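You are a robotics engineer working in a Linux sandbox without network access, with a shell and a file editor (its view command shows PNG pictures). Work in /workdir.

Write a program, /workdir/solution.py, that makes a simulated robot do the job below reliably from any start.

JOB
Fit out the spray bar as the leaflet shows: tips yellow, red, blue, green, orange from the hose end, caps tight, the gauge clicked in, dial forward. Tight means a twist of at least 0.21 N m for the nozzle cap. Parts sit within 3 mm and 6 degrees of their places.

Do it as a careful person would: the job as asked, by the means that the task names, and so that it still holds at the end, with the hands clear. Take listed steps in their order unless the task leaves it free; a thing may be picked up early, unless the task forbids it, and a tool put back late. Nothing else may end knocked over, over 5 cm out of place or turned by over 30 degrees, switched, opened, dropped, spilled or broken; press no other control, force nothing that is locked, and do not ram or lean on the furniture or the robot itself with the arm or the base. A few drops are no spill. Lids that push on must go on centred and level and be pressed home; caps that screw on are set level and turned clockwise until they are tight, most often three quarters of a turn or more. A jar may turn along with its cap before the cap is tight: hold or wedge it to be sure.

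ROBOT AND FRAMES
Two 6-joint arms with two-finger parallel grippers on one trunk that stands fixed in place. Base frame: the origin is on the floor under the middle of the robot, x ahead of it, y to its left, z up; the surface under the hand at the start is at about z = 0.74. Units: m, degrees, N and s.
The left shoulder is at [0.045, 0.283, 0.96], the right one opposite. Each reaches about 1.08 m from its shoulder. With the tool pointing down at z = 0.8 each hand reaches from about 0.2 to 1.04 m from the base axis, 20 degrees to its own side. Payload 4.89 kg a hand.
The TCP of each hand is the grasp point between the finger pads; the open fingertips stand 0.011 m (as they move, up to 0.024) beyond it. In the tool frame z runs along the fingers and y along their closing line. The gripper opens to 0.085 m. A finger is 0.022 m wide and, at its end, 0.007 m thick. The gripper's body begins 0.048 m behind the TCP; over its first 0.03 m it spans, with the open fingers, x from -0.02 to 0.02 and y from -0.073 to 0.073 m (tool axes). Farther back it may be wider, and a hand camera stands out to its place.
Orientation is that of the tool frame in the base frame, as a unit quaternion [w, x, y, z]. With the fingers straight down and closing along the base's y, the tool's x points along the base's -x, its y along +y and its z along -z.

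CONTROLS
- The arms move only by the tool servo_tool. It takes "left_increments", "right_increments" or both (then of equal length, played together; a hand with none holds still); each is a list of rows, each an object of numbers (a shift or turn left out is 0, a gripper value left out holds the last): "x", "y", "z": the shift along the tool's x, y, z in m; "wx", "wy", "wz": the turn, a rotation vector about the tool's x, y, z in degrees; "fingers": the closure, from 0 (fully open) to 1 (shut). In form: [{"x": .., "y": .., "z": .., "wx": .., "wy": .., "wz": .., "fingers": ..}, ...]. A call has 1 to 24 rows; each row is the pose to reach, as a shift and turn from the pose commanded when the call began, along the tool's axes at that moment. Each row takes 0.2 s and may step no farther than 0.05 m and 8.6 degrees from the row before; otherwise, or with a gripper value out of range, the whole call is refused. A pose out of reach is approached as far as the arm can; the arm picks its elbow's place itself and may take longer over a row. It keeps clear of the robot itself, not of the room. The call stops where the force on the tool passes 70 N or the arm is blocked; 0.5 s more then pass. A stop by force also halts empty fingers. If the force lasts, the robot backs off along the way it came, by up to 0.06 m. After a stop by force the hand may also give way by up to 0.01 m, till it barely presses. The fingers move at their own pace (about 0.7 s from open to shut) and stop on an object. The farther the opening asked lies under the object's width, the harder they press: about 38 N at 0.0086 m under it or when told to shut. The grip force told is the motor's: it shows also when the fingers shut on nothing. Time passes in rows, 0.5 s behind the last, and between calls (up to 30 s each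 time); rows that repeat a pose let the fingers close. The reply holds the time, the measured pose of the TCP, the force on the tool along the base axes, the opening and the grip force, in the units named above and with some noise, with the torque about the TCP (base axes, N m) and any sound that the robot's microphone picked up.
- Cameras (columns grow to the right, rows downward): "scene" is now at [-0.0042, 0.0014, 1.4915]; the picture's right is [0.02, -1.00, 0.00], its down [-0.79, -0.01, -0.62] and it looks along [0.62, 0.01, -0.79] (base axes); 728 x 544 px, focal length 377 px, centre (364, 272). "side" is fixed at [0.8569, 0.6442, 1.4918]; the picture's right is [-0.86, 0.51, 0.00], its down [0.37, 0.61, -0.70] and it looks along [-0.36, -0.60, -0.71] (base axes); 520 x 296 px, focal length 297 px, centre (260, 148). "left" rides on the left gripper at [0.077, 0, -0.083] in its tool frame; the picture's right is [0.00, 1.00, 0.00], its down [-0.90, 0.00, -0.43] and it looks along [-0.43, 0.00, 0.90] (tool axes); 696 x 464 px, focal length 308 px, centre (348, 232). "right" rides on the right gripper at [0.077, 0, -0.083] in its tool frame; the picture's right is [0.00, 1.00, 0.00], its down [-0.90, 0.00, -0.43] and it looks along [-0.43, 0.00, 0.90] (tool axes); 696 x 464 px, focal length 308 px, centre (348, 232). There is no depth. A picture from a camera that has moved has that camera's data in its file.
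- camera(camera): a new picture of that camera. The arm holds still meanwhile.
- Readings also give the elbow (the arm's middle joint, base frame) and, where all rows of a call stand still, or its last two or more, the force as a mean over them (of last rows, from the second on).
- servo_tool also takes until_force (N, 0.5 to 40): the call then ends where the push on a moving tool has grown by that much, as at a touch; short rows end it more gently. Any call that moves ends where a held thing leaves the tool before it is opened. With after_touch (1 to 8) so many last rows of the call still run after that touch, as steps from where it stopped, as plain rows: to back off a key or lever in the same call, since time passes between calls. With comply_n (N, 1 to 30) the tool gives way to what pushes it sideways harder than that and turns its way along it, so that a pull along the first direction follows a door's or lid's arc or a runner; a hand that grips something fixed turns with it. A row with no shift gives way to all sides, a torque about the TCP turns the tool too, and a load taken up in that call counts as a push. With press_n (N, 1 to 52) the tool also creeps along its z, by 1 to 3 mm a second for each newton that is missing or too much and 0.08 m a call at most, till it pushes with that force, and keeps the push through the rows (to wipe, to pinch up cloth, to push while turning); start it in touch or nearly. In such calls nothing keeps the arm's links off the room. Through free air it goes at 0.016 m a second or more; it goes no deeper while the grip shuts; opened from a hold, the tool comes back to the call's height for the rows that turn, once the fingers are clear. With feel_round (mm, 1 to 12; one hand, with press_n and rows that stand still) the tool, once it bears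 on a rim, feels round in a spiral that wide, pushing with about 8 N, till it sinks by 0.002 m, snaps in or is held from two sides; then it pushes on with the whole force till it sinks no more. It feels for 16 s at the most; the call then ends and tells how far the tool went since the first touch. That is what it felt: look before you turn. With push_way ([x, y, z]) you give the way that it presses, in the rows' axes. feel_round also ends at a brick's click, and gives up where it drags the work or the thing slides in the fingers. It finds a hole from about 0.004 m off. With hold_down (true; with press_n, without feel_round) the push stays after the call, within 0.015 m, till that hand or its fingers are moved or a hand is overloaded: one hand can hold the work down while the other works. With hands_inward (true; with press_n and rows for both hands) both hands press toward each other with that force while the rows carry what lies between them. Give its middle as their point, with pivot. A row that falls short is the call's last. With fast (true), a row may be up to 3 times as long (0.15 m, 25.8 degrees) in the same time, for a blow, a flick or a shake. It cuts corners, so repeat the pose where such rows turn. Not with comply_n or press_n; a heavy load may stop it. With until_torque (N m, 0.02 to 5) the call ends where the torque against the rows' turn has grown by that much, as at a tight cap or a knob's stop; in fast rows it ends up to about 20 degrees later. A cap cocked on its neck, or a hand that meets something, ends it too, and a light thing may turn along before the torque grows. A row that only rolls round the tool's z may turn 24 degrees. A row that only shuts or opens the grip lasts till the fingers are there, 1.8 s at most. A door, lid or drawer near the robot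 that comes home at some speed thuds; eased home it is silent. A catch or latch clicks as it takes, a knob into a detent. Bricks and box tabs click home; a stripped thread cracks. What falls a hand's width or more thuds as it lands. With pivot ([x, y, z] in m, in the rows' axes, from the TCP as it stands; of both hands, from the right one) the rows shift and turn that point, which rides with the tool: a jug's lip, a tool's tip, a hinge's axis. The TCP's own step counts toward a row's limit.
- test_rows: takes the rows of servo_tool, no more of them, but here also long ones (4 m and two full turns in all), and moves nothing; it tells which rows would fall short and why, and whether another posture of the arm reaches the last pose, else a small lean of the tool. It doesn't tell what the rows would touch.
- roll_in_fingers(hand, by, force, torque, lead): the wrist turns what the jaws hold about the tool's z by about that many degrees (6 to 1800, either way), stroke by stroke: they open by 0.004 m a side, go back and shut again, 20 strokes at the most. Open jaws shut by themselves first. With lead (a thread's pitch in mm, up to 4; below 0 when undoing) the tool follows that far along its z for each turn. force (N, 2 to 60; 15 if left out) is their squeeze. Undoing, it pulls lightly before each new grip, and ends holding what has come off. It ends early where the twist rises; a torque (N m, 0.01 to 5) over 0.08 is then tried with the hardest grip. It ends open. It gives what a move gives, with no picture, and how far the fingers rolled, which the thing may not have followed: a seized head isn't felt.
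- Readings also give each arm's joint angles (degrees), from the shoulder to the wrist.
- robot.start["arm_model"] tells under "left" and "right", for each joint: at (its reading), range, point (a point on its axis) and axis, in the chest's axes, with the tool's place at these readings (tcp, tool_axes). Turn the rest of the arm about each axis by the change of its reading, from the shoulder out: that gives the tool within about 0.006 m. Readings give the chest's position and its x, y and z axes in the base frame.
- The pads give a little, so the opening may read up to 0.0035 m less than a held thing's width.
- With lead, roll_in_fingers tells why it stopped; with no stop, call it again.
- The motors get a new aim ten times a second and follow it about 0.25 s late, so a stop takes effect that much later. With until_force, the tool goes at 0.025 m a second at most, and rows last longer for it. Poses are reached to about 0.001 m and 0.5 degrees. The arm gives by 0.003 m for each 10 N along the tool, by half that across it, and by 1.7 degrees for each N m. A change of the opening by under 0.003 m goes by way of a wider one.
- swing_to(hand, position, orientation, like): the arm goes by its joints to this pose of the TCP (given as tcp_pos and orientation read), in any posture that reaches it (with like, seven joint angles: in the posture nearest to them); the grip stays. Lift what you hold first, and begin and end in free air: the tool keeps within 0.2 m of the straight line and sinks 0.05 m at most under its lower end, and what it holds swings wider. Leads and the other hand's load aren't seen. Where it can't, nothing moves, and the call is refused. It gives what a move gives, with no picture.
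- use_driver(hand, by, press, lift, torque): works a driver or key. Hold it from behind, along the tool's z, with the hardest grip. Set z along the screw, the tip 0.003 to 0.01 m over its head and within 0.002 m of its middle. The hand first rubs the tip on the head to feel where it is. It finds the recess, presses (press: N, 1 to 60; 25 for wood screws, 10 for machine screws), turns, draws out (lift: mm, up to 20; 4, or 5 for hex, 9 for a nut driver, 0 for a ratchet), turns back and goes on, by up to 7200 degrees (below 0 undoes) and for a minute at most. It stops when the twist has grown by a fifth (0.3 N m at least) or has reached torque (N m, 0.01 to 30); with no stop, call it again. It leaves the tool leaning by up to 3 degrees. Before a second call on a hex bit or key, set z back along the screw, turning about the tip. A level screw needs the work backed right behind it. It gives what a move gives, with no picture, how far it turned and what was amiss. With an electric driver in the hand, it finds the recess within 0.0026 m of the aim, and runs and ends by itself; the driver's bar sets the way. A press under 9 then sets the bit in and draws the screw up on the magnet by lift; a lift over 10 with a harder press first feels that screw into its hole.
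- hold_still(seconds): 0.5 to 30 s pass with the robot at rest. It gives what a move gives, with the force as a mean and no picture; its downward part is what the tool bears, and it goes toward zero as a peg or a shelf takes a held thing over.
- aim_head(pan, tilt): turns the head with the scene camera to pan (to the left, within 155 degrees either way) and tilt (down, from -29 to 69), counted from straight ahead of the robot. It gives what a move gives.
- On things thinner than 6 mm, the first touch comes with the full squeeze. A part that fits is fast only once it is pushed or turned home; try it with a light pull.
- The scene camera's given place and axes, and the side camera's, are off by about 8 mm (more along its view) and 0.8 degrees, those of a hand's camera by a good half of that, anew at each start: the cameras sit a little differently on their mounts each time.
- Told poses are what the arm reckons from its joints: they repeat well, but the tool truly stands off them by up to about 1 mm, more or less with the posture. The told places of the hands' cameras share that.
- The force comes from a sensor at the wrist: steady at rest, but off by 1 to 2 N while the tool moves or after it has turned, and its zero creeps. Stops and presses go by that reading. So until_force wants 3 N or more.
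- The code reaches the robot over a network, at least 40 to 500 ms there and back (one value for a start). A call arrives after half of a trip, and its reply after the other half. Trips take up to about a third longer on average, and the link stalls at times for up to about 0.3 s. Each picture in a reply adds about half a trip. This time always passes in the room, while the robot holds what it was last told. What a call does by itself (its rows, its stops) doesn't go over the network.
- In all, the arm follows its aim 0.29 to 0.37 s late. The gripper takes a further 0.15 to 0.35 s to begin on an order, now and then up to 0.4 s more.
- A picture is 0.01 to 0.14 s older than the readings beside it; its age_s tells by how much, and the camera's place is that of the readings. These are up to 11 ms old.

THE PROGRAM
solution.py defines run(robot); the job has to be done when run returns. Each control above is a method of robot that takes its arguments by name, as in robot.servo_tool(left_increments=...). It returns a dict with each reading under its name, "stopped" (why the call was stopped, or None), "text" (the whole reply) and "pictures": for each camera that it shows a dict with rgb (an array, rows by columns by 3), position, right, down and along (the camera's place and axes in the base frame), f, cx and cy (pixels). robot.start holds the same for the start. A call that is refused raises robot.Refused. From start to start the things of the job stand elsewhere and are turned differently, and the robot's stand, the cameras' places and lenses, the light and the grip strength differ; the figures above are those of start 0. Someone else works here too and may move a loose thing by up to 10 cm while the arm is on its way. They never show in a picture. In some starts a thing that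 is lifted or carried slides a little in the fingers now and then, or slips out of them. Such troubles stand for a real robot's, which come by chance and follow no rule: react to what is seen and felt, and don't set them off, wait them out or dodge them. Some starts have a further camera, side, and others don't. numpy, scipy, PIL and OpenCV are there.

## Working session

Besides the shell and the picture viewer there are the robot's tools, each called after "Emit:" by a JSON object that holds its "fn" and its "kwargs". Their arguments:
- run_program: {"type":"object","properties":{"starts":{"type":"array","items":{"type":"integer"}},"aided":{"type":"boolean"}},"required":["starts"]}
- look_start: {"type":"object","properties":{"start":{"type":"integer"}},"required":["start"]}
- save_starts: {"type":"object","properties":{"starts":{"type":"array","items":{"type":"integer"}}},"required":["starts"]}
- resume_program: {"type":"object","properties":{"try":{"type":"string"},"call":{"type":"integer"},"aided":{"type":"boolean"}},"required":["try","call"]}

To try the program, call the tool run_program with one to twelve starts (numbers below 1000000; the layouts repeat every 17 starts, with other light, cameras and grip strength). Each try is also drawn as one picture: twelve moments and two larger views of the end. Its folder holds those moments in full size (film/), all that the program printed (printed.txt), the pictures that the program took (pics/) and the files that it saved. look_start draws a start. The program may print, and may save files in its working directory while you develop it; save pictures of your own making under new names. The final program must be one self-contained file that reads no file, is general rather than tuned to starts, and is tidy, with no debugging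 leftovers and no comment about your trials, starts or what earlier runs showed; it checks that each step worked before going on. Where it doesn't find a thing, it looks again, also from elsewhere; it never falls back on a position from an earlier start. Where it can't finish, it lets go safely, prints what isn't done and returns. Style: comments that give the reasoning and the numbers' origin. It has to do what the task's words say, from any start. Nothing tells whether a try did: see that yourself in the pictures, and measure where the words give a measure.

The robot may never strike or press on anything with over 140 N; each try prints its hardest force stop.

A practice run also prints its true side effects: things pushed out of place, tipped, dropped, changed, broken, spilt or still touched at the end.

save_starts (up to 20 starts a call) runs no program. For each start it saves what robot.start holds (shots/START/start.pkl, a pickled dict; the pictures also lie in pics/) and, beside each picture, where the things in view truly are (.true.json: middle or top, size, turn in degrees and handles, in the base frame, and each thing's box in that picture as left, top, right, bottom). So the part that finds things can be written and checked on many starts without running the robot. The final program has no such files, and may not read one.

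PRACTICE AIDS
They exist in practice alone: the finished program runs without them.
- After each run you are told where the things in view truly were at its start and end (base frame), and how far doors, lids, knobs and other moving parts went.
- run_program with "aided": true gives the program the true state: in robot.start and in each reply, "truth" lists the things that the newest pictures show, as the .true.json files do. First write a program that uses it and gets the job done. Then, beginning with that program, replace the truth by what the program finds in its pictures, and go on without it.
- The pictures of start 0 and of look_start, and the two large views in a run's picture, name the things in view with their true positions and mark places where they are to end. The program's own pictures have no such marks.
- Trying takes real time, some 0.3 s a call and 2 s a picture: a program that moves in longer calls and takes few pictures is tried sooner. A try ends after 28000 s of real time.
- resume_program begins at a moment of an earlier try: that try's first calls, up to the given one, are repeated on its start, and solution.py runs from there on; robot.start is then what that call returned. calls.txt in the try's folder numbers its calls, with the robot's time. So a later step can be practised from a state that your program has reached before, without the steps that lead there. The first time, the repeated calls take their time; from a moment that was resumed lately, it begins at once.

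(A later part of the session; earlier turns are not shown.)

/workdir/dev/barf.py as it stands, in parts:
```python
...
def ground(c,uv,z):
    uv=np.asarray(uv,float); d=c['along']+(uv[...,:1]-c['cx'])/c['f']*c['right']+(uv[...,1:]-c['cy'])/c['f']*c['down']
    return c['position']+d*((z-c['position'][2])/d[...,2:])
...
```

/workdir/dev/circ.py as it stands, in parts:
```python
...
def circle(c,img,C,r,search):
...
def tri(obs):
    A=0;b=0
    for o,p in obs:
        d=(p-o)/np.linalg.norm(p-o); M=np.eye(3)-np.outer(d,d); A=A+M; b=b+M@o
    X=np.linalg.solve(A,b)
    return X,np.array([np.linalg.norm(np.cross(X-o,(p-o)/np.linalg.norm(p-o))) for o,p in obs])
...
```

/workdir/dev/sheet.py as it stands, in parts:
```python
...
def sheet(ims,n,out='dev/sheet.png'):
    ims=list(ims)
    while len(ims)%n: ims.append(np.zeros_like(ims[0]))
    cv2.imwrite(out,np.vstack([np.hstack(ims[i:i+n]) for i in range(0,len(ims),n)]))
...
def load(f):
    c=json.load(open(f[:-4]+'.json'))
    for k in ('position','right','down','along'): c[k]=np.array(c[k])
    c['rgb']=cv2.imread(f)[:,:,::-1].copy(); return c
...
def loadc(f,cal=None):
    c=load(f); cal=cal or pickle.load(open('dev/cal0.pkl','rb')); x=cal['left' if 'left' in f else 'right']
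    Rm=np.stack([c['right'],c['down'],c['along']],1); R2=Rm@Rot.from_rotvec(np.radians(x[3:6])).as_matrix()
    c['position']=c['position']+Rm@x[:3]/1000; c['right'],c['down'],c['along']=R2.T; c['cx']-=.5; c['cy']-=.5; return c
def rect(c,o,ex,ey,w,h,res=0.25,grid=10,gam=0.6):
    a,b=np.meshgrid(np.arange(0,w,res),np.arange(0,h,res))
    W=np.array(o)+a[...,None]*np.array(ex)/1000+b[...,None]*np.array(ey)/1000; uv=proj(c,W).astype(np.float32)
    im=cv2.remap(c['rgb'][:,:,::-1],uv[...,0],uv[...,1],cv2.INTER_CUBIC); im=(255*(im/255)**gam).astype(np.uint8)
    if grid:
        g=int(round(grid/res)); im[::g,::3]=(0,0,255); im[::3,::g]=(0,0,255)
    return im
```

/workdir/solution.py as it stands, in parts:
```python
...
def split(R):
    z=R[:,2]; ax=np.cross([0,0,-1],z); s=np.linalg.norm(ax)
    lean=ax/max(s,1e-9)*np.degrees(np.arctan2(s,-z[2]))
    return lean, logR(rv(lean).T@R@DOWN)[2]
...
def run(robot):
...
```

View /workdir/dev/sheet.png

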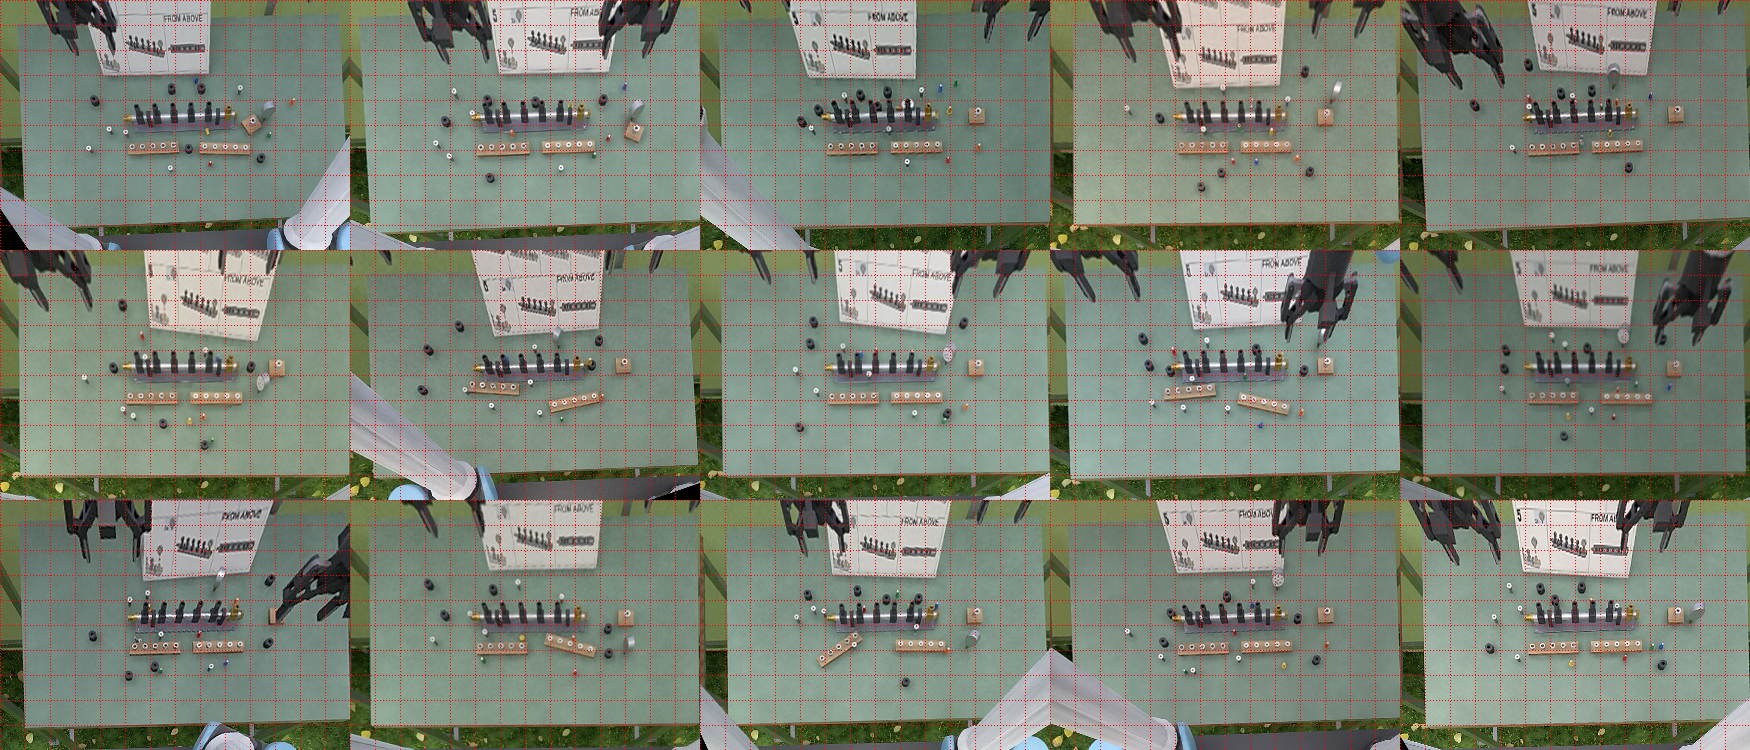

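```bash
cd /workdir
python3 -c "
import sys; sys.path.insert(0,'dev')
from circ import *
from barf import ground
np.set_printoptions(suppress=True)
f=sorted(glob.glob('runs/002_start0/pics/*left.png'))[-7:]; C=[loadc(x) for x in f]
def ob(i,u,v): return (C[i]['position'],C[i]['position']+C[i]['along']+(695-u%696-347.5)/308.2*C[i]['right']+(463-v%464-231.5)/308.2*C[i]['down'])
print('BL',ground(C[6],[695-101,463-(869-464)],0.742),'BR',ground(C[4],[695-(1909-1392),463-(890-464)],0.742))
sift=cv2.SIFT_create(); K=[sift.detectAndCompute(c['rgb'][:270],None) for c in C]; X=[]
for i,j in ((1,2),(2,3),(4,5),(5,6)):
  for a,b in cv2.BFMatcher().knnMatch(K[i][1],K[j][1],k=2):
    if a.distance<0.5*b.distance:
      p,q=K[i][0][a.queryIdx].pt,K[j][0][a.trainIdx].pt
      x,e=tri([ob(i,695-p[0],463-p[1]),ob(j,695-q[0],463-q[1])])
      if e.max()<0.0003 and 0.8<x[0]<1.05: X.append(x)
X=np.array(X); s=least_squares(lambda a:a[0]+a[1]*X[:,1]+a[2]*(X[:,2]-0.74)-X[:,0],[0.8,0,0.5],loss='cauchy',f_scale=0.001).x; print(s,np.degrees(np.arctan(s[1:])))
for o,p in (ob(1,139,86),ob(2,1362,84),ob(6,101,869),ob(4,1909,890)):
  n=np.array([-1,s[1],s[2]]); t=(-s[0]+s[2]*0.74-n@o)/(n@(p-o)); print(o+t*(p-o))
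p='runs/003_start0/pics/'
def side(f,P,w,h,res,grid):
  c=loadc(f); d=np.array(P)-c['position']; d/=np.linalg.norm(d); ex=np.cross(d,[0,0,1]); ex/=np.linalg.norm(ex); print(np.degrees(np.arcsin(d[2])))
  return rect(c,np.array(P)-ex*w/2000+[0,0,h/1000*0.8],ex,[0,0,-1],w,h,res,grid)[:500,:400]
def top(f,P): return rect(loadc(f),np.array(P)+[0.025,0.02,0],[0,-1,0],[-1,0,0],40,50,0.1,5)[:500,:400]
f4=sorted(glob.glob('runs/004_start0/pics/*right.png'))
sheet([side(p+'009_right.png',[0.616,-0.303,0.74],80,100,0.2,10),side(p+'030_right.png',[0.725,-0.206,0.74],40,50,0.1,5),side(p+'040_right.png',[0.444,-0.077,0.74],40,50,0.1,5),top(p+'047_right.png',[0.573,-0.071,0.748]),
 cv2.resize(cv2.imread(f4[14]),(400,500)),cv2.resize(cv2.imread(p+'045_right.png')[220:,440:][::-1,::-1],(400,500)),rect(loadc(p+'047_right.png'),[0.66,-0.2,0.752],[0,-1,0],[-1,0,0],100,125,0.25,10)[:500,:400],side(p+'004_right.png',[0.598,-0.246,0.74],80,100,0.2,10)],4)
"
```

```text
BL [0.81892875 0.33341117 0.742     ] BR [ 0.81135829 -0.09026651  0.742     ]
[0.80824979 0.01837566 0.57931224] [ 1.05272936 30.08423778]
[0.96630166 0.32871728 1.0023999 ]
[ 0.95934252 -0.09164766  1.00372103]
[0.81719424 0.33105646 0.74493873]
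[ 0.80963309 -0.08852998  0.74519599]
-43.82105804743218
-39.00725667795715
-38.01500898600377
-41.89799138636514
```

View /workdir/dev/sheet.png

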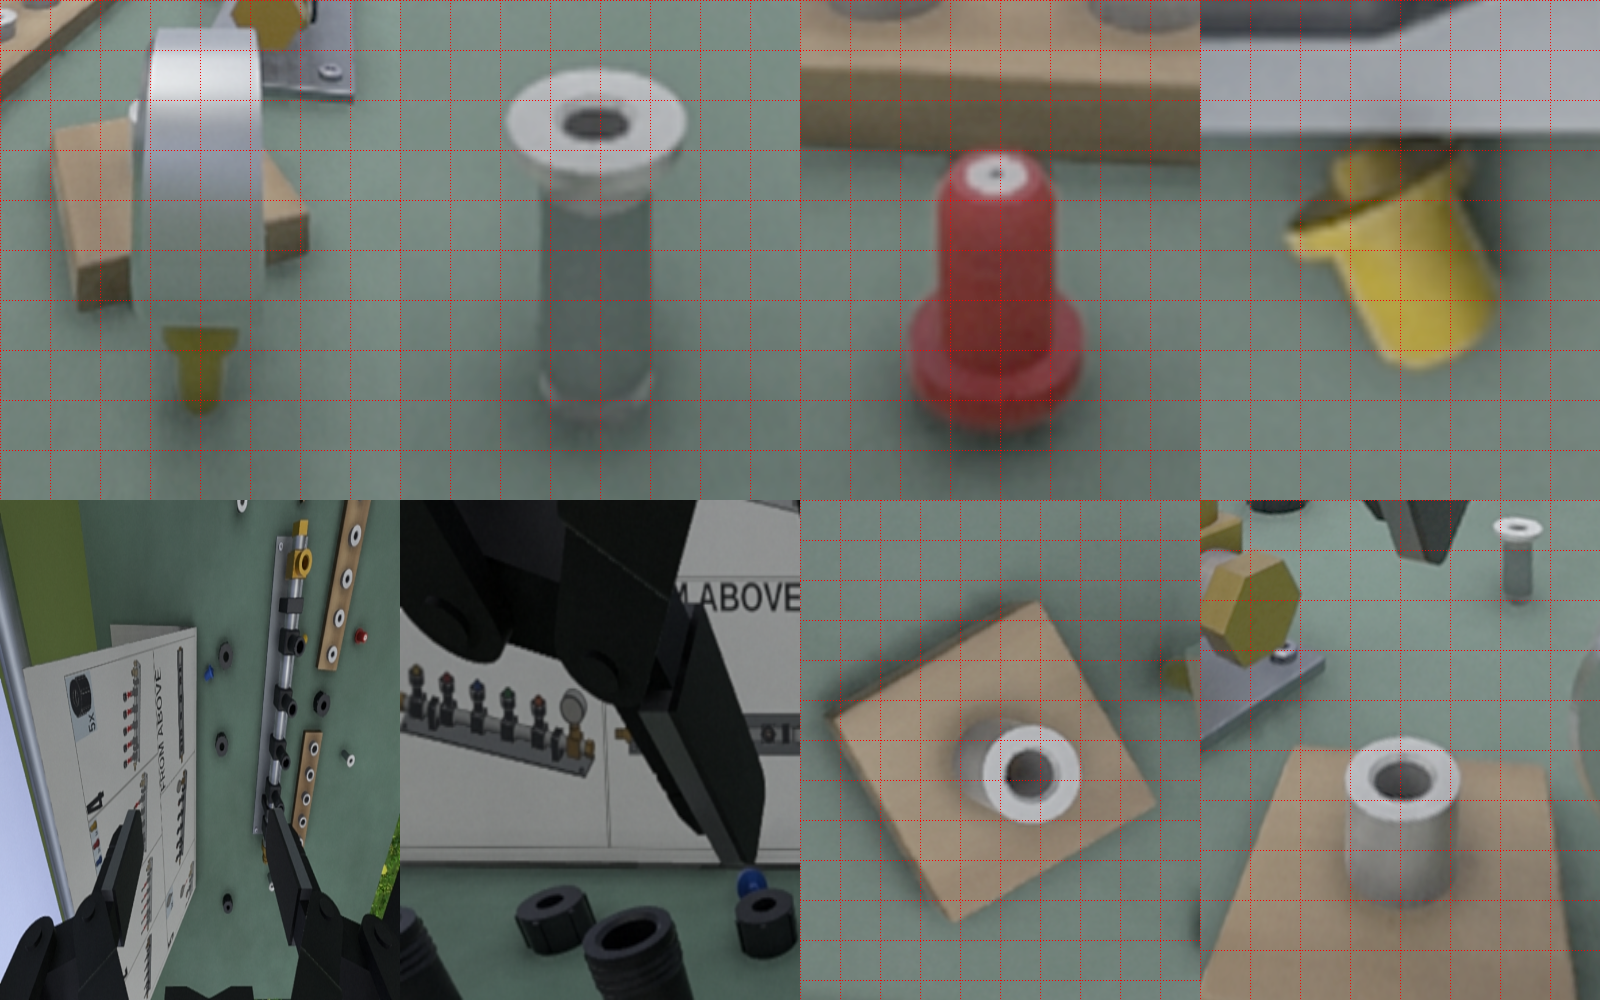

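```bash
cd /workdir
cat > build.sh <<'E'
#!/bin/bash
cd /workdir; python3 - "$@" <<'P'
import sys,glob
open('solution.py','w').write('\n\n\n'.join(open(f).read().strip('\n') for f in sorted(glob.glob('src/*.py'))+sys.argv[1:])+'\n')
P
python3 -c "import solution"
E
chmod +x build.sh
cat > src/00_head.py <<'E'
"""Fit out the spray bar."""
import itertools

import cv2
import numpy as np
from scipy.optimize import least_squares
from scipy.spatial.transform import Rotation

MM = 0.001
UP = np.array([0.0, 0.0, 1.0])
TABLE_Z = 0.74

# The hand, in its tool frame, from the robot's data sheet.
TOOL_DOWN = np.diag([-1.0, 1.0, -1.0])
CAMERA_AT = np.array([0.077, 0.0, -0.083])
FULL_OPENING = 0.085

# The bar's frame has its origin on the table under the middle neck, x from the hose end to the
# gauge end and y towards the leaflet. All sizes of the kit were triangulated with the hand cameras.
NECK_X = np.array([-130, -65, 0, 65, 130]) * MM
NECK_TOP = 81 * MM
COUPLER_X = 205 * MM
COUPLER_TOP = 66 * MM
BORES = np.array([[x, 0, NECK_TOP] for x in NECK_X] + [[COUPLER_X, 0, COUPLER_TOP]])
BORE_RADIUS = 6.3 * MM
TABLE_COLOUR = np.float32([0.36, 0.47, 0.41])
E
cat > src/10_geometry.py <<'E'
# ---------------------------------------------------------------------------------------- geometry

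def unit(v):
    return v / np.linalg.norm(v, axis=-1, keepdims=True)


def turn(vector):
    """Rotation matrix of a rotation vector in degrees."""
    return cv2.Rodrigues(np.radians(np.asarray(vector, float)))[0]


def turn_vector(matrix):
    return np.degrees(Rotation.from_matrix(matrix).as_rotvec())


def turn_between(a, b):
    """The shortest rotation vector that takes direction a to direction b."""
    axis = np.cross(a, b)
    size = np.linalg.norm(axis)
    if size < 1e-9:
        axis = np.cross(a, np.eye(3)[np.argmin(np.abs(a))])
    return unit(axis) * np.degrees(np.arctan2(size, np.dot(a, b)))


def angle_between(a, b):
    return float(np.degrees(np.arccos(np.clip(np.dot(unit(a), unit(b)), -1, 1))))


def wrap(degrees):
    return (degrees + 180) % 360 - 180


def heading(degrees):
    a = np.radians(degrees)
    return np.stack([np.cos(a), np.sin(a), np.zeros_like(a)], -1)


def bearing(v):
    return float(np.degrees(np.arctan2(v[1], v[0])))


class Pose:
    """A frame: its origin p and its axes, the columns of R."""

    def __init__(self, p, R=np.eye(3)):
        self.p, self.R = np.array(p, float), R

    def __matmul__(self, other):
        return Pose(self.p + self.R @ other.p, self.R @ other.R)

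    def inverse(self):
        return Pose(-self.R.T @ self.p, self.R.T)

    def out(self, points):
        """Points of this frame, told in the parent frame."""
        return np.asarray(points) @ self.R.T + self.p

    def into(self, points):
        """Points of the parent frame, told in this frame."""
        return (np.asarray(points) - self.p) @ self.R

    def shifted(self, by):
        return Pose(self.p + by, self.R)


def level_pose(p, yaw):
    return Pose(p, turn([0, 0, yaw]))


def tool_axes(yaw, lean=(0, 0, 0)):
    """The tool pointing down, turned by yaw about the vertical and then leant by a rotation vector."""
    return turn(lean) @ turn([0, 0, yaw]) @ TOOL_DOWN


def yaw_and_lean(R):
    lean = turn_between(-UP, R[:, 2])
    return bearing(-turn(-lean) @ R[:, 0]), lean


def fingertip(width):
    """How far the fingertips stand beyond the TCP: they swing on 57 mm links, from 11 to 24 mm."""
    return np.sqrt(0.05715 ** 2 - (width / 2 - 0.0055) ** 2) - 0.0326
E
cat > src/20_view.py <<'E'
# ---------------------------------------------------------------------------------------- pictures

def mount_pose(mount):
    """A camera's true frame in its told one, from a shift in mm and a turn in degrees."""
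    return Pose(mount[:3] * MM, turn(mount[3:]))


class View:
    """A picture with its camera's pose, its colours scaled so that the table always looks the same."""

    def __init__(self, picture, mount=np.zeros(6), tool=None, width=None):
        self.told = Pose(picture["position"], np.column_stack([picture[k] for k in ("right", "down", "along")]))
        self.pose = self.told @ mount_pose(mount)
        self.tool, self.width = tool, width
        self.f = picture["f"]
        self.centre = np.array([picture["cx"], picture["cy"]]) - 0.5  # pixel centres are whole numbers
        rgb = np.asarray(picture["rgb"], np.float32) / 255
        hue, sat, val = cv2.split(cv2.cvtColor(cv2.blur(rgb, (5, 5)), cv2.COLOR_RGB2HSV))
        table = (hue > 90) & (hue < 190) & (sat > 0.08) & (sat < 0.45) & (val > 0.15)
        if table.mean() > 0.02:
            rgb = rgb * (TABLE_COLOUR / np.median(rgb[table], axis=0))
        self.rgb = rgb
        self.grey = rgb.mean(axis=2)
        self.hue, self.sat, self.val = cv2.split(cv2.cvtColor(rgb, cv2.COLOR_RGB2HSV))

    def project(self, points, pose=None):
        q = (pose or self.pose).into(points)
        return self.centre + self.f * q[..., :2] / np.maximum(q[..., 2:], 1e-3)

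    def ray(self, pixels):
        n = (np.asarray(pixels, float) - self.centre) / self.f
        return unit(np.concatenate([n, np.ones_like(n[..., :1])], -1) @ self.pose.R.T)

    def at_height(self, pixels, z):
        d = self.ray(pixels)
        return self.pose.p + d * (z - self.pose.p[2]) / np.minimum(d[..., 2:], -1e-3)

    def pixel_size(self, point):
        return self.pose.into(point)[2] / self.f

    def sample(self, image, points, smooth=cv2.INTER_LINEAR):
        """The image's values where a two-dimensional array of points appears."""
        return cv2.remap(image, self.project(points).astype(np.float32), None, smooth)

    def shows(self, point, margin=12):
        u, v = self.project(point)
        return margin < u < 696 - margin and margin < v < (400 if abs(u - 348) < 80 else 265)


def find_circle(view, image, centre, radius, search):
    """A level circle outside which the image is higher than inside.

    Returns its centre at the given height, its radius and the contrast of its weaker stretches.
    """
    px = view.pixel_size(centre)
    out = heading(np.arange(0, 360, 9.0))
    steps = np.arange(-search, search + px / 2, 0.7 * px)
    tried = centre + np.stack(np.meshgrid(steps, steps, [0]), -1).reshape(-1, 1, 3)
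    rise = (view.sample(image, tried + out * (radius + 1.3 * px))
            - view.sample(image, tried + out * (radius - 1.3 * px)))
    # Leaving out the strongest stretches keeps a single bright edge from passing for a circle.
    contrast = np.sort(rise, axis=1)[:, :28].mean(axis=1)
    centre = tried[contrast.argmax(), 0]
    across = np.linspace(-2.5, 2.5, 21)
    between = (across[1:] + across[:-1]) / 2
    design = np.c_[out[:, :2], np.ones(len(out))]
    for _ in range(3):
        profile = view.sample(image, centre + out[:, None] * (radius + across * px)[:, None], cv2.INTER_CUBIC)
        slope = np.maximum(np.diff(profile, axis=1), 0) ** 2 * np.exp(-between ** 2 / 8) + 1e-12
        edge = (slope * between).sum(axis=1) / slope.sum(axis=1)
        weight = np.ones(len(out))
        for _ in range(4):
            fit = np.linalg.lstsq(design * weight[:, None], edge * weight, rcond=None)[0]
            weight = 1 / np.hypot(1, (edge - design @ fit) / 0.4)
        centre = centre + np.array([fit[0], fit[1], 0]) * px
        radius += fit[2] * px
    return centre, radius, float(contrast.max())


def find_bar_roughly(view):
    """The bar's frame to about 2 cm, from its two brass ends and the black necks between them."""
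    brass = (view.hue > 33) & (view.hue < 62) & (view.sat > 0.5) & (view.val > 0.2)
    _, _, stats, middles = cv2.connectedComponentsWithStats(brass.astype(np.uint8))
    ends = view.at_height(middles[1:][stats[1:, cv2.CC_STAT_AREA] >= 5], TABLE_Z + 0.032)
    ends = ends[(ends[:, 0] > 0.3) & (ends[:, 0] < 1.05) & (np.abs(ends[:, 1]) < 0.8)]
    brass = cv2.GaussianBlur(brass.astype(np.float32), (0, 0), 1)
    black = cv2.GaussianBlur(np.clip((0.33 - view.val) / 0.12, 0, 1), (0, 0), 1)
    evidence = [(black, NECK_X, 0.03), (black, NECK_X, 0.072), (-black, NECK_X, 0.11),
                (-black, [-0.152, -0.032, 0.032, 0.097], 0.035),
                (brass, [-0.188, -0.172, 0.24], 0.03), (brass, [COUPLER_X], 0.06)]
    shifts = np.arange(-0.021, 0.022, 0.003)
    best, bar = 2.2, None  # a perfect match scores 4
    for hose, far_end in itertools.permutations(ends, 2):
        if abs(np.linalg.norm(far_end - hose) - 0.395) > 0.04:
            continue
        middle = hose + 0.46 * (far_end - hose)
        grid = np.stack(np.meshgrid(middle[0] + shifts, middle[1] + shifts, [TABLE_Z],
                                    bearing(far_end - hose) + np.arange(-5, 5.1, 0.5)), -1).reshape(-1, 1, 4)
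        score = sum(view.sample(image, grid[..., :3] + heading(grid[..., 3]) * np.array(xs)[:, None] + z * UP).mean(1)
                    for image, xs, z in evidence)
        if score.max() > best:
            best, found = score.max(), grid[score.argmax(), 0]
            bar = level_pose(found[:3], found[3])
    return bar


def find_bores(view, bar, search, yaw_search):
    """Where the bores of the necks and the coupler appear in a view, as (number, pixel) pairs."""
    bores = bar.out(BORES)
    seen = [i for i, p in enumerate(bores) if view.shows(p) and angle_between(view.pose.p - p, UP) < 48]
    necks = [i for i in seen if i < len(NECK_X)]
    if len(necks) < 2:
        return []
    # The bores are the blackest spots of the bar, so the row of them is matched as a whole first.
    darkness = -cv2.GaussianBlur(np.log(view.grey + 0.03), (0, 0), 3 * MM / view.pixel_size(bores[necks[0]]))
    shifts = np.arange(-search, search + MM, 1.5 * MM)
    grid = np.stack(np.meshgrid(shifts, shifts, [0], np.arange(-yaw_search, yaw_search + 0.1, 0.5)), -1)
    grid = grid.reshape(-1, 1, 4)
    arms = BORES[:, :1] - NECK_X[necks].mean()
    rows = bores + grid[..., :3] + np.radians(grid[..., 3:]) * arms * bar.R[:, 1]
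    row = rows[view.sample(darkness, rows[:, necks]).sum(axis=1).argmax()]
    found = []
    for i in seen:
        centre, radius, contrast = find_circle(view, view.grey, row[i], BORE_RADIUS, 3.5 * MM)
        if contrast > 0.04 and abs(radius - BORE_RADIUS) < 0.6 * MM:
            found.append((i, view.project(centre)))
    return found


def find_pad_edges(views):
    """Points on the open pads' end edges (tool frame), where they appear, and the edges' normals there."""
    view = views[0]
    # The fingers stay put in the picture while the background changes, so the median shows them cleanly.
    image = np.median([v.grey for v in views], axis=0).astype(np.float32)
    half, end = view.width / 2, fingertip(view.width)
    points, outward = [], []
    for side in (-1, 1):
        points += [[x, side * half, end] for x in np.linspace(-8, 8, 8) * MM]
        points += [[11 * MM, side * (half + y), end] for y in np.linspace(2, 5.5, 8) * MM]
        outward += [[0, -side * MM, 0]] * 8 + [[0, 0, MM]] * 8
    points = np.array(points)
    pixels = view.project(view.tool.out(points))
    along = unit(np.repeat(pixels[7::8] - pixels[::8], 8, axis=0))
    normals = along[:, ::-1] * [1, -1]
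    normals *= np.sign(((view.project(view.tool.out(points + outward)) - pixels) * normals).sum(1, keepdims=True))
    steps = np.arange(-7, 7.1, 0.25)
    profile = cv2.remap(image, (pixels[:, None] + normals[:, None] * steps[:, None]).astype(np.float32),
                        None, cv2.INTER_CUBIC)
    slope = np.maximum(np.gradient(profile, axis=1), 0) ** 4 + 1e-15
    return points, pixels + normals * ((slope * steps).sum(1) / slope.sum(1))[:, None], normals


def calibrate(views, bar):
    """Fit a hand camera's mount and the bar's frame together to views of the bar from several sides.

    Returns both and the median error in pixels, or None if too few bores were seen.
    """
    def errors(x, sightings, pads):
        mount, bores = mount_pose(x[:6]), level_pose(x[6:9] * MM, x[9]).out(BORES)
        bores[:, 2] += BORES[:, 0] * np.radians(x[10]) - 0.3 * MM  # the dark edge lies down the chamfer
        out = [view.project(bores[i], view.told @ mount) - pixel for view, i, pixel in sightings]
        if pads:
            points, pixels, normals = pads
            seen = views[0].project(views[0].tool.out(points), views[0].told @ mount)
            out.append(0.7 * ((seen - pixels) * normals).sum(axis=1))
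        return np.concatenate(out + [x[:3] * 0.03, x[3:6] * 0.3, x[10:] * 2])

    x = np.r_[np.zeros(6), bar.p / MM, bearing(bar.R[:, 0]), 0]
    for search, yaw_search, with_pads in ((27 * MM, 5, False), (6 * MM, 1, False), (2 * MM, 0, True)):
        sightings = [(view, i, pixel) for view in views for i, pixel in find_bores(view, bar, search, yaw_search)]
        if len(sightings) < 2 * len(views):
            return None
        pads = find_pad_edges(views) if with_pads else None
        x0 = x
        for scale in (5, 0.5):
            x = least_squares(errors, x, loss="cauchy", f_scale=scale, args=(sightings, pads)).x
        bar = level_pose(x[6:9] * MM, x[9])
        for view in views:
            view.pose = view.told @ mount_pose(x[:6])
    print('cal', x.round(2), (x - x0)[:3].round(2), len(sightings), errors(x, sightings, pads)[-39:-7].reshape(4, 8).mean(1).round(2))  # DEBUG
    return x[:6], bar, float(np.median(np.abs(errors(x, sightings, None))))
E
cat > src/40_arm.py <<'E'
# -------------------------------------------------------------------------------------------- arms

class Arm:
    """One arm: its readings, its kinematics and its plain moves."""

    def __init__(self, robot, side):
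        self.robot, self.side = robot, side
        self.sign = 1 if side == "left" else -1
        start = robot.start
        self.shoulder = np.array(start["chest position"]) + start["arm_model"][side]["point"][0]
        self.mount = np.zeros(6)
        self.read(start)

    def read(self, reply):
        w, x, y, z = reply[self.side + "_orientation"]
        self.pose = Pose(reply[self.side + "_tcp_pos"], Rotation.from_quat([x, y, z, w]).as_matrix())
        self.width = reply[self.side + "_width"]
        self.grip_force = reply[self.side + "_grip_force"]
        self.force = np.array(reply[self.side + "_contact_force"])
        self.moment = np.array(reply[self.side + "_moment"])
        return reply

    def azimuth(self, wrist):
        """The bearing of the arm's plane; the wrist stands 0.127 m to the inner side of it."""
        reach = (wrist - self.shoulder)[:2]
        return bearing(reach) + self.sign * np.degrees(np.arcsin(min(1, 0.127 / np.linalg.norm(reach))))

    def line(self, start, goal, step=0.045, turn_step=8.0):
        """Poses from start to goal; the hand turns the way that keeps its last joint off its stops."""
        ends = []
        for pose in (start, goal):
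            yaw, lean = yaw_and_lean(pose.R)
            azimuth = self.azimuth(pose.out([0, 0, -0.242]))
            ends.append(np.r_[pose.p, azimuth + wrap(yaw - azimuth), lean])
        change = ends[1] - ends[0]
        count = max(1, int(np.ceil(max(np.linalg.norm(change[:3]) / step,
                                       (abs(change[3]) + np.linalg.norm(change[4:])) / turn_step))))
        return [Pose(x[:3], tool_axes(x[3], x[4:])) for x in np.linspace(*ends, count + 1)[1:]]

    def rows(self, poses):
        steps = [self.pose.inverse() @ pose for pose in poses]
        return [dict(zip(("x", "y", "z", "wx", "wy", "wz"), map(float, np.r_[s.p, turn_vector(s.R)]))) for s in steps]

    def servo(self, rows, **options):
        return self.read(self.robot.servo_tool(**{self.side + "_increments": rows}, **options))

    def go(self, goal, step=0.045, width=None, **options):
        """Move along a straight line; returns the last reply."""
        for _ in range(8):
            poses = self.line(self.pose, goal, step)
            rows = self.rows(poses[:22])  # 22 rows turn less than half a turn, as a rotation vector must
            if width is not None:
                rows[0]["fingers"] = closure(width)
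            reply = self.servo(rows, **options)
            if reply["stopped"] or len(rows) == len(poses):
                break
        return reply

    def grip(self, width):
        return self.servo([{"fingers": closure(width)}])

    def look(self):
        reply = self.robot.camera(camera=self.side)
        view = View(reply["pictures"][self.side], self.mount, None, self.width)
        view.tool = view.told @ CAMERA.inverse()
        return view


def closure(width):
    return float(np.clip(1 - width / FULL_OPENING, 0, 1))

CAMERA = Pose(CAMERA_AT, turn([0, -25.5, 0]) @ turn([0, 0, 90]))
E
python3 - <<'E'
import pickle,numpy as np,sys
sys.path.insert(0,'/workdir')
import subprocess; subprocess.run('/workdir/build.sh')
from solution import *
o=[]
for s in range(17):
    d=pickle.load(open(f'/workdir/shots/{s}/start.pkl','rb'))
    class R: start=d
    for side in ('left','right'):
        a=Arm(R,side); v=View(d['pictures'][side]); T=a.pose.inverse()@v.told
        o.append(np.r_[T.p*1000,turn_vector(T.R@CAMERA.R.T)])
print(np.mean(o,0).round(3),np.std(o,0).round(3))
E
```

```text
[ 7.6931e+01  7.2000e-02 -8.2589e+01  1.8000e-02 -8.0000e-03  1.5000e-02] [0.548 0.368 0.608 0.05  0.057 0.073]
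```

```bash
cd /workdir; cat > dev/t_survey.py <<'E'
import pickle
def camera_pose(target, distance, R):
    return Pose(target - R @ (CAMERA.R[:, 2] * distance + CAMERA_AT), R)

def run(robot):
    arms = [Arm(robot, "left"), Arm(robot, "right")]
    log = {'truth': robot.start.get('truth')}
    def park(a): a.go(Pose([0.45, 0.58 * a.sign, 1.1], TOOL_DOWN))
    for a in arms: park(a)
    pic = robot.camera(camera="scene"); print(list(pic))
    bar0 = find_bar_roughly(View(pic["pictures"]["scene"]))
    for a in arms:
        target = bar0.out([0.04 - 0.06 * a.sign, 0, NECK_TOP])
        views = []; rel = []
        for yaw, lean, dist in ((0, 0, 0.24), (80, 0, 0.22), (0, 20, 0.22), (-90, 25, 0.24), (-90, 0, 0.22), (-160, 0, 0.24)):
            R = tool_axes(yaw * a.sign, [-lean * a.sign, 0, 0])
            g = camera_pose(target, dist, R); a.go(g)
            if np.linalg.norm(a.pose.p - g.p) > 0.004: print('short', yaw, a.pose.p - g.p)
            views.append(a.look()); rel.append((a.pose.inverse() @ views[-1].told).p * 1000)
        print(np.mean(rel, 0).round(2), np.std(rel, 0).round(2))
        a.mount, bar, e = calibrate(views, bar0); print(e)
        for u in (0.04 - 0.11 * a.sign, 0.04 - 0.33 * a.sign):
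            for v in (0.09, -0.03, -0.16, -0.29)[::1 if abs(u - 0.04) < 0.2 else -1]:
                g = Pose(bar.out([u, v, 0.33]) - TOOL_DOWN @ CAMERA_AT, TOOL_DOWN); a.go(g)
                if np.linalg.norm(a.pose.p - g.p) > 0.004: print('short', u, v, a.pose.p - g.p)
                views.append(a.look())
        log[a.side] = dict(mount=a.mount, bar=(bar.p, bar.R))
        park(a)
    pickle.dump(log, open('log.pkl', 'wb'))
E
./build.sh dev/t_survey.py
```

```text
(no output)
```

Emit:
{"fn": "run_program", "kwargs": {"starts": [0,2,4], "aided": true}}

```text
start 0: the program ran to its end; ended at 84 s after 61 calls; force stops 0; side effects: none; picture: runs/006_start0/film.png
truly, at the start (base frame, m): nozzle strainer middle [0.583, 0.309, 0.754], turned 94.0 degrees; yellow nozzle tip middle [0.573, -0.071, 0.748], turned -87.0 degrees; nozzle strainer middle [0.569, 0.246, 0.754], turned 96.0 degrees; red nozzle tip middle [0.443, -0.077, 0.751], turned -127.0 degrees; nozzle strainer middle [0.512, 0.391, 0.754], turned 52.0 degrees; blue nozzle tip middle [0.781, -0.034, 0.748], turned 124.0 degrees; nozzle strainer middle [0.423, 0.08, 0.754], turned -33.0 degrees; green nozzle tip middle [0.547, -0.317, 0.751], turned -73.0 degrees; nozzle strainer middle [0.724, -0.206, 0.754], turned 116.0 degrees; orange nozzle tip middle [0.676, -0.416, 0.751], turned 54.0 degrees; nozzle cap middle [0.506, 0.006, 0.749], turned -78.0 degrees; nozzle cap middle [0.712, 0.369, 0.749], turned 126.0 degrees; nozzle cap middle [0.747, 0.063, 0.749], turned 129.0 degrees; nozzle cap middle [0.457, -0.28, 0.749], turned 80.0 degrees; nozzle cap middle [0.744, -0.055, 0.749], turned -165.0 degrees; pressure gauge middle [0.615, -0.303, 0.776], turned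 101.0 degrees
truly, at the end (base frame, m): nozzle strainer middle [0.583, 0.309, 0.754], turned 94.0 degrees; yellow nozzle tip middle [0.573, -0.071, 0.748], turned -87.0 degrees; nozzle strainer middle [0.569, 0.246, 0.754], turned 96.0 degrees; red nozzle tip middle [0.443, -0.077, 0.751], turned -127.0 degrees; nozzle strainer middle [0.512, 0.391, 0.754], turned 52.0 degrees; blue nozzle tip middle [0.781, -0.034, 0.748], turned 124.0 degrees; nozzle strainer middle [0.423, 0.08, 0.754], turned -33.0 degrees; green nozzle tip middle [0.547, -0.317, 0.751], turned -73.0 degrees; nozzle strainer middle [0.724, -0.206, 0.754], turned 116.0 degrees; orange nozzle tip middle [0.676, -0.416, 0.751], turned 54.0 degrees; nozzle cap middle [0.506, 0.006, 0.749], turned -78.0 degrees; nozzle cap middle [0.712, 0.369, 0.749], turned 126.0 degrees; nozzle cap middle [0.747, 0.063, 0.749], turned 129.0 degrees; nozzle cap middle [0.457, -0.28, 0.749], turned 80.0 degrees; nozzle cap middle [0.744, -0.055, 0.749], turned -165.0 degrees; pressure gauge middle [0.615, -0.303, 0.776], turned 101.0 degrees
['stopped', 'text', 'taken', 'truth', 'pictures']
[ 76.97   0.33 -82.37] [0.77 0.51 0.23]
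cal [-5.9000e-01  3.3000e-01 -4.3500e+00 -7.4000e-01 -3.1000e-01 -3.3000e-01
  6.1469e+02  5.5160e+01  7.4011e+02 -9.0020e+01  4.4000e-01] [ 1.4 -3.7  0. ] 23 [-0.06  0.05 -0.1   0.09]
0.15208113423568648
[ 76.72  -0.17 -82.74] [0.32 0.43 0.1 ]
cal [-3.0000e+00 -2.4000e+00 -3.4600e+00 -4.6000e-01 -4.0000e-02  8.0000e-02
  6.1513e+02  5.5290e+01  7.4084e+02 -8.9760e+01 -9.0000e-02] [ 2.07 -3.8  -0.05] 18 [ 0.09 -0.03 -0.02  0.05]
0.18382320381812178

start 2: the program ran to its end; ended at 81 s after 61 calls; force stops 0; side effects: none; picture: runs/006_start2/film.png
truly, at the start (base frame, m): nozzle strainer middle [0.546, 0.032, 0.754], turned 126.0 degrees; yellow nozzle tip middle [0.751, -0.135, 0.751], turned 36.0 degrees; nozzle strainer middle [0.671, 0.1, 0.754], turned -127.0 degrees; red nozzle tip middle [0.561, -0.125, 0.751], turned 84.0 degrees; nozzle strainer middle [0.682, 0.395, 0.754], turned -67.0 degrees; blue nozzle tip middle [0.835, -0.101, 0.751], turned 162.0 degrees; nozzle strainer middle [0.801, 0.266, 0.754], turned -31.0 degrees; green nozzle tip middle [0.854, -0.16, 0.751], turned 106.0 degrees; nozzle strainer middle [0.814, -0.027, 0.754], turned 114.0 degrees; orange nozzle tip middle [0.608, -0.244, 0.751], turned 147.0 degrees; nozzle cap middle [0.765, 0.374, 0.749], turned -123.0 degrees; nozzle cap middle [0.819, 0.209, 0.749], turned 33.0 degrees; nozzle cap middle [0.723, 0.441, 0.749], turned -98.0 degrees; nozzle cap middle [0.772, 0.144, 0.749], turned 97.0 degrees; nozzle cap middle [0.829, 0.104, 0.749], turned -77.0 degrees; pressure gauge middle [0.763, 0.037, 0.754], turned -177.0 degrees
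truly, at the end (base frame, m): nozzle strainer middle [0.546, 0.032, 0.754], turned 126.0 degrees; yellow nozzle tip middle [0.751, -0.135, 0.751], turned 36.0 degrees; red nozzle tip middle [0.561, -0.125, 0.751], turned 84.0 degrees; blue nozzle tip middle [0.835, -0.101, 0.751], turned 162.0 degrees; nozzle strainer middle [0.801, 0.266, 0.754], turned -31.0 degrees; green nozzle tip middle [0.854, -0.16, 0.751], turned 106.0 degrees; nozzle strainer middle [0.814, -0.027, 0.754], turned 114.0 degrees; orange nozzle tip middle [0.608, -0.244, 0.751], turned 147.0 degrees; nozzle cap middle [0.765, 0.374, 0.749], turned -123.0 degrees; nozzle cap middle [0.819, 0.209, 0.749], turned 33.0 degrees; nozzle cap middle [0.723, 0.441, 0.749], turned -98.0 degrees; nozzle cap middle [0.772, 0.144, 0.749], turned 97.0 degrees; nozzle cap middle [0.829, 0.104, 0.749], turned -77.0 degrees; pressure gauge middle [0.763, 0.037, 0.754], turned -177.0 degrees
['stopped', 'text', 'taken', 'truth', 'pictures']
[ 7.701e+01  2.000e-02 -8.265e+01] [0.4  0.41 0.09]
cal [ 1.5400e+00 -7.0000e-02  5.2000e-01 -1.1800e+00  1.0000e-01  8.3000e-01
  7.1469e+02  1.5494e+02  7.4016e+02 -9.0400e+01  1.4000e-01] [-0.24 -3.34 -0.17] 23 [-0.11  0.16 -0.05  0.28]
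0.16225145529705287
short 0 [-1.08583857e-05 -8.44577711e-04 -4.02046824e-03]
[ 7.667e+01  4.000e-02 -8.318e+01] [0.55 0.24 0.25]
cal [ 5.0100e+00 -3.7200e+00  4.5000e+00 -4.6000e-01 -2.2000e-01 -4.3000e-01
  7.1498e+02  1.5542e+02  7.4094e+02 -8.9950e+01 -3.6000e-01] [ 0.93 -3.49  0.11] 17 [ 0.04 -0.1   0.    0.07]
0.15349961882992602
short 0.15 0.09 [-0.05031598  0.01179239 -0.0126441 ]

start 4: the program ran to its end; ended at 96 s after 61 calls; force stops 0; side effects: none; picture: runs/006_start4/film.png
truly, at the start (base frame, m): nozzle strainer middle [0.648, 0.084, 0.747], turned -98.0 degrees; yellow nozzle tip middle [0.665, -0.029, 0.751], turned -45.0 degrees; nozzle strainer middle [0.798, 0.11, 0.754], turned 110.0 degrees; red nozzle tip middle [0.809, 0.28, 0.751], turned 155.0 degrees; nozzle strainer middle [0.776, 0.102, 0.747], turned 72.0 degrees; blue nozzle tip middle [0.8, -0.193, 0.751], turned -144.0 degrees; nozzle strainer middle [0.612, 0.349, 0.754], turned 24.0 degrees; green nozzle tip middle [0.764, 0.001, 0.751], turned -104.0 degrees; nozzle strainer middle [0.764, 0.277, 0.754], turned 94.0 degrees; orange nozzle tip middle [0.781, -0.06, 0.751], turned -35.0 degrees; nozzle cap middle [0.796, 0.496, 0.749], turned 1.0 degrees; nozzle cap middle [0.942, 0.277, 0.749], turned 177.0 degrees; nozzle cap middle [0.827, 0.156, 0.749], turned -176.0 degrees; nozzle cap middle [0.833, 0.035, 0.749], turned -54.0 degrees; nozzle cap middle [0.529, -0.096, 0.749], turned -177.0 degrees; pressure gauge middle [0.848, -0.05, 0.776], turned 89.0 degrees
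truly, at the end (base frame, m): nozzle strainer middle [0.648, 0.084, 0.747], turned -98.0 degrees; yellow nozzle tip middle [0.665, -0.029, 0.751], turned -45.0 degrees; nozzle strainer middle [0.798, 0.11, 0.754], turned 110.0 degrees; red nozzle tip middle [0.809, 0.28, 0.751], turned 155.0 degrees; nozzle strainer middle [0.776, 0.102, 0.747], turned 72.0 degrees; blue nozzle tip middle [0.8, -0.193, 0.751], turned -144.0 degrees; nozzle strainer middle [0.612, 0.349, 0.754], turned 24.0 degrees; green nozzle tip middle [0.764, 0.001, 0.751], turned -104.0 degrees; nozzle strainer middle [0.764, 0.277, 0.754], turned 94.0 degrees; orange nozzle tip middle [0.781, -0.06, 0.751], turned -35.0 degrees; nozzle cap middle [0.796, 0.496, 0.749], turned 1.0 degrees; nozzle cap middle [0.942, 0.277, 0.749], turned 177.0 degrees; nozzle cap middle [0.827, 0.156, 0.749], turned -176.0 degrees; nozzle cap middle [0.833, 0.035, 0.749], turned -54.0 degrees; nozzle cap middle [0.529, -0.096, 0.749], turned -177.0 degrees; pressure gauge middle [0.848, -0.05, 0.776], turned 89.0 degrees
['stopped', 'text', 'taken', 'truth', 'pictures']
[ 76.93   0.12 -82.34] [0.53 0.44 0.27]
cal [ 3.9100e+00 -6.8000e-01 -3.3200e+00 -3.4000e-01  1.1000e-01  1.9000e-01
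  7.1522e+02  1.0440e+02  7.4015e+02 -9.0030e+01  1.6000e-01] [-0.82 -3.21 -1.13] 22 [-0.06  0.31 -0.16  0.04]
0.2223667336641597
[ 77.02   0.18 -82.91] [0.34 0.24 0.22]
cal [-4.4400e+00 -9.1600e+00 -3.6500e+00 -1.1500e+00 -2.4000e-01  4.0000e-02
  7.1525e+02  1.0535e+02  7.4116e+02 -9.0160e+01 -1.1000e-01] [-0.16 -3.82 -0.19] 16 [-0.01  0.04 -0.04  0.04]
0.15951193439155986
short 0.15 0.09 [-0.02414386  0.00669739 -0.00626383]
```

```bash
cd /workdir; ls runs runs/*start4
```

```text
runs:
002_start0
003_start0
004_start0
005_start1
006_start0
006_start2
006_start4

runs/006_start4:
calls.txt
film
film.png
log.pkl
pics
printed.txt
solution.py
```

```bash
cd /workdir; cat > dev/off.py <<'E'
import sys; sys.path.insert(0,'/workdir/dev'); sys.path.insert(0,'/workdir')
import glob,pickle,json
from sheet import load,sheet
exec('\n'.join(open(f).read() for f in sorted(glob.glob('/workdir/src/*.py'))))
np.set_printoptions(suppress=True,linewidth=200)
def show(v,gam=0.7): return (255*np.clip(v.rgb[:,:,::-1],0,1)**gam).astype(np.uint8).copy()
def zoomv(v,P,r,size=300,gam=0.7,lines=(),img=None):
    c=v.project(P); k=size/2/(r/v.pixel_size(P)); M=np.array([[-k,0,size/2+k*c[0]],[0,-k,size/2+k*c[1]]])
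    im=cv2.warpAffine(show(v,gam) if img is None else img,M,(size,size),flags=cv2.INTER_CUBIC)
    for L in lines:
        q=v.project(np.array(L))@M[:,:2].T+M[:,2]; cv2.polylines(im,[np.round(q*16).astype(np.int32)],True,(255,0,255),1,cv2.LINE_AA,4)
    return im
E
python3 - <<'E'
exec(open('/workdir/dev/off.py').read())
cal=pickle.load(open('dev/cal0.pkl','rb')); ims=[]
for side in ('left','right'):
    vs=[View(load(f),cal[side]) for f in sorted(glob.glob(f'runs/006_start0/pics/*{side}.png'))]
    v=vs[0]; v.rgb=np.median([x.rgb for x in vs],0); T=v.told@CAMERA.inverse()
    for s in (-1,1):
        L=[T.out([[x,s*y,z] for x,z in ((-.011,.011),(.011,.011),(.011,-.0265),(-.011,-.0265))]) for y in (.0426,.0501)]
        ims.append(zoomv(v,T.out([0,s*.045,-0.002]),0.024,450,0.5,L))
sheet(ims,4)
E
```

```text
(no output)
```

View /workdir/dev/sheet.png

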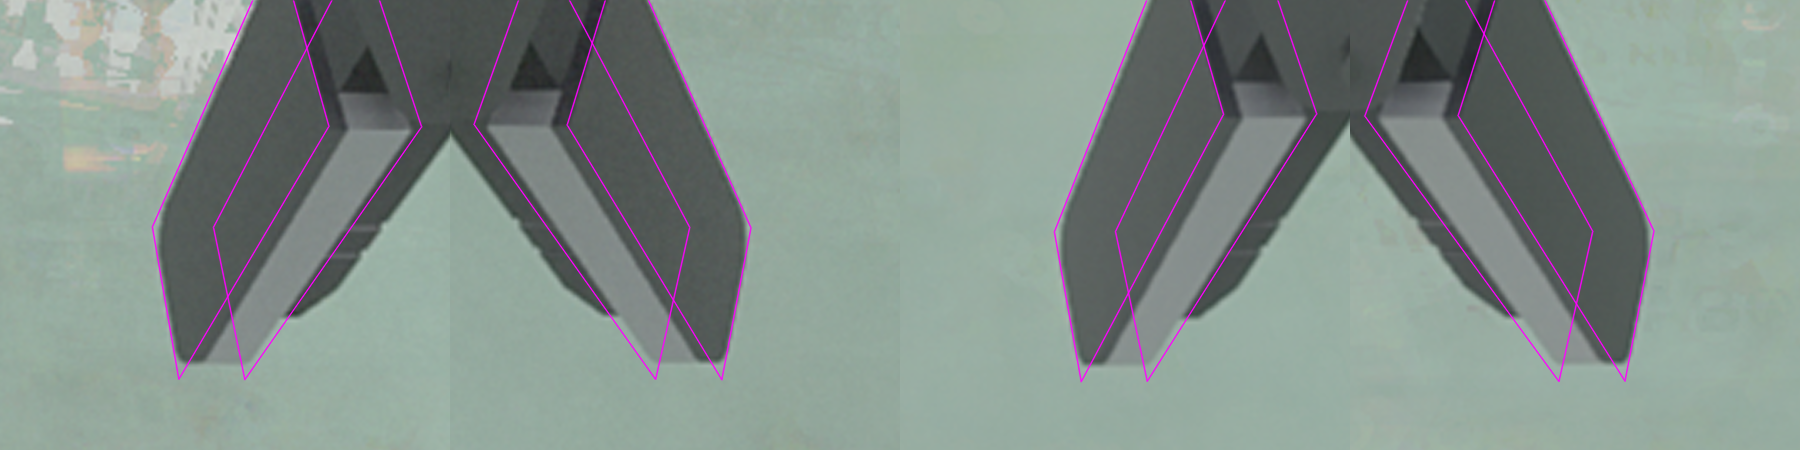

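```bash
cd /workdir; python3 - <<'E'
s=open('src/20_view.py').read()
s=s.replace('''        points += [[x, side * half, end] for x in np.linspace(-8, 8, 8) * MM]
        points += [[11 * MM, side * (half + y), end] for y in np.linspace(2, 5.5, 8) * MM]
        outward += [[0, -side * MM, 0]] * 8 + [[0, 0, MM]] * 8
''','''        points += [[x, side * half, end] for x in np.linspace(-7, 7, 8) * MM]
        points += [[-11 * MM, side * half, end - z] for z in np.linspace(6, 34, 8) * MM]
        outward += [[0, -side * MM, 0]] * 16
''')
open('src/20_view.py','w').write(s)
exec(open('/workdir/dev/off.py').read())
for st in (0,2,4):
  fs=sorted(glob.glob(f'runs/006_start{st}/pics/*scene.png')); bar=find_bar_roughly(View(load(fs[-1])))
  for side in ('left','right'):
    vs=[View(load(f),width=0.0852) for f in sorted(glob.glob(f'runs/006_start{st}/pics/*{side}.png'))[1:7]]
    for v in vs: v.tool=v.told@CAMERA.inverse()
    calibrate(vs,bar)
E
cat > dev/t.py <<'E'
np.set_printoptions(suppress=True,linewidth=200)
def run(robot):
    a=Arm(robot,'left')
    for p,yaw in (([0.55,0.2,1.0],0),([0.55,0.2,1.0],0),([0.55,0.2,1.0],90),([0.55,0.2,1.0],-90),([0.55,0.2,1.0],-170),([0.55,0.2,1.0],0),([0.55,0.2,0.95],0),([0.55,0.2,0.9],0),([0.6,0.2,0.9],0),([0.7,0.2,0.9],0),([0.7,0.1,0.9],0),([0.7,-0.1,0.9],0)):
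        a.go(Pose(p,tool_axes(yaw))); o=[]
        for k in range(2):
            v=a.look(); o+=[((v.tool.p-a.pose.p)*1000).round(2),turn_vector(v.tool.R@a.pose.R.T).round(2)]
            a.read(robot.hold_still(seconds=0.5))
        print(p,yaw,*o)
E
./build.sh dev/t.py
```

```text
cal [ -0.72   4.49  -4.18   0.28  -0.25  -0.29 614.79  55.08 739.85 -90.03   0.09] [1.27 0.46 0.17] 23 [ 0.03  0.05 -0.    0.02]
cal [ -2.77   1.5   -3.14   0.48  -0.12   0.27 615.53  55.26 740.47 -89.96   0.06] [2.3  0.1  0.26] 18 [ 0.04  0.02 -0.    0.  ]
cal [  1.23   3.41   0.57  -0.32   0.19   0.54 714.84 154.89 740.18 -90.09   0.08] [-0.55  0.15 -0.13] 23 [-0.02  0.01  0.01  0.02]
cal [  4.97   0.65   4.7    0.64  -0.22  -0.49 714.91 155.33 740.86 -89.88  -0.27] [0.89 0.88 0.31] 17 [ 0.02  0.01 -0.    0.04]
cal [  3.97   3.57  -2.99   0.7    0.11   0.14 715.29 104.32 739.99 -89.98   0.05] [-0.76  1.04 -0.8 ] 22 [-0.04  0.03 -0.04  0.  ]
cal [ -4.31  -4.26  -3.47   0.08  -0.3   -0.01 715.25 105.23 740.69 -90.11   0.01] [-0.03  1.08 -0.01] 16 [0.02 0.03 0.   0.01]
```

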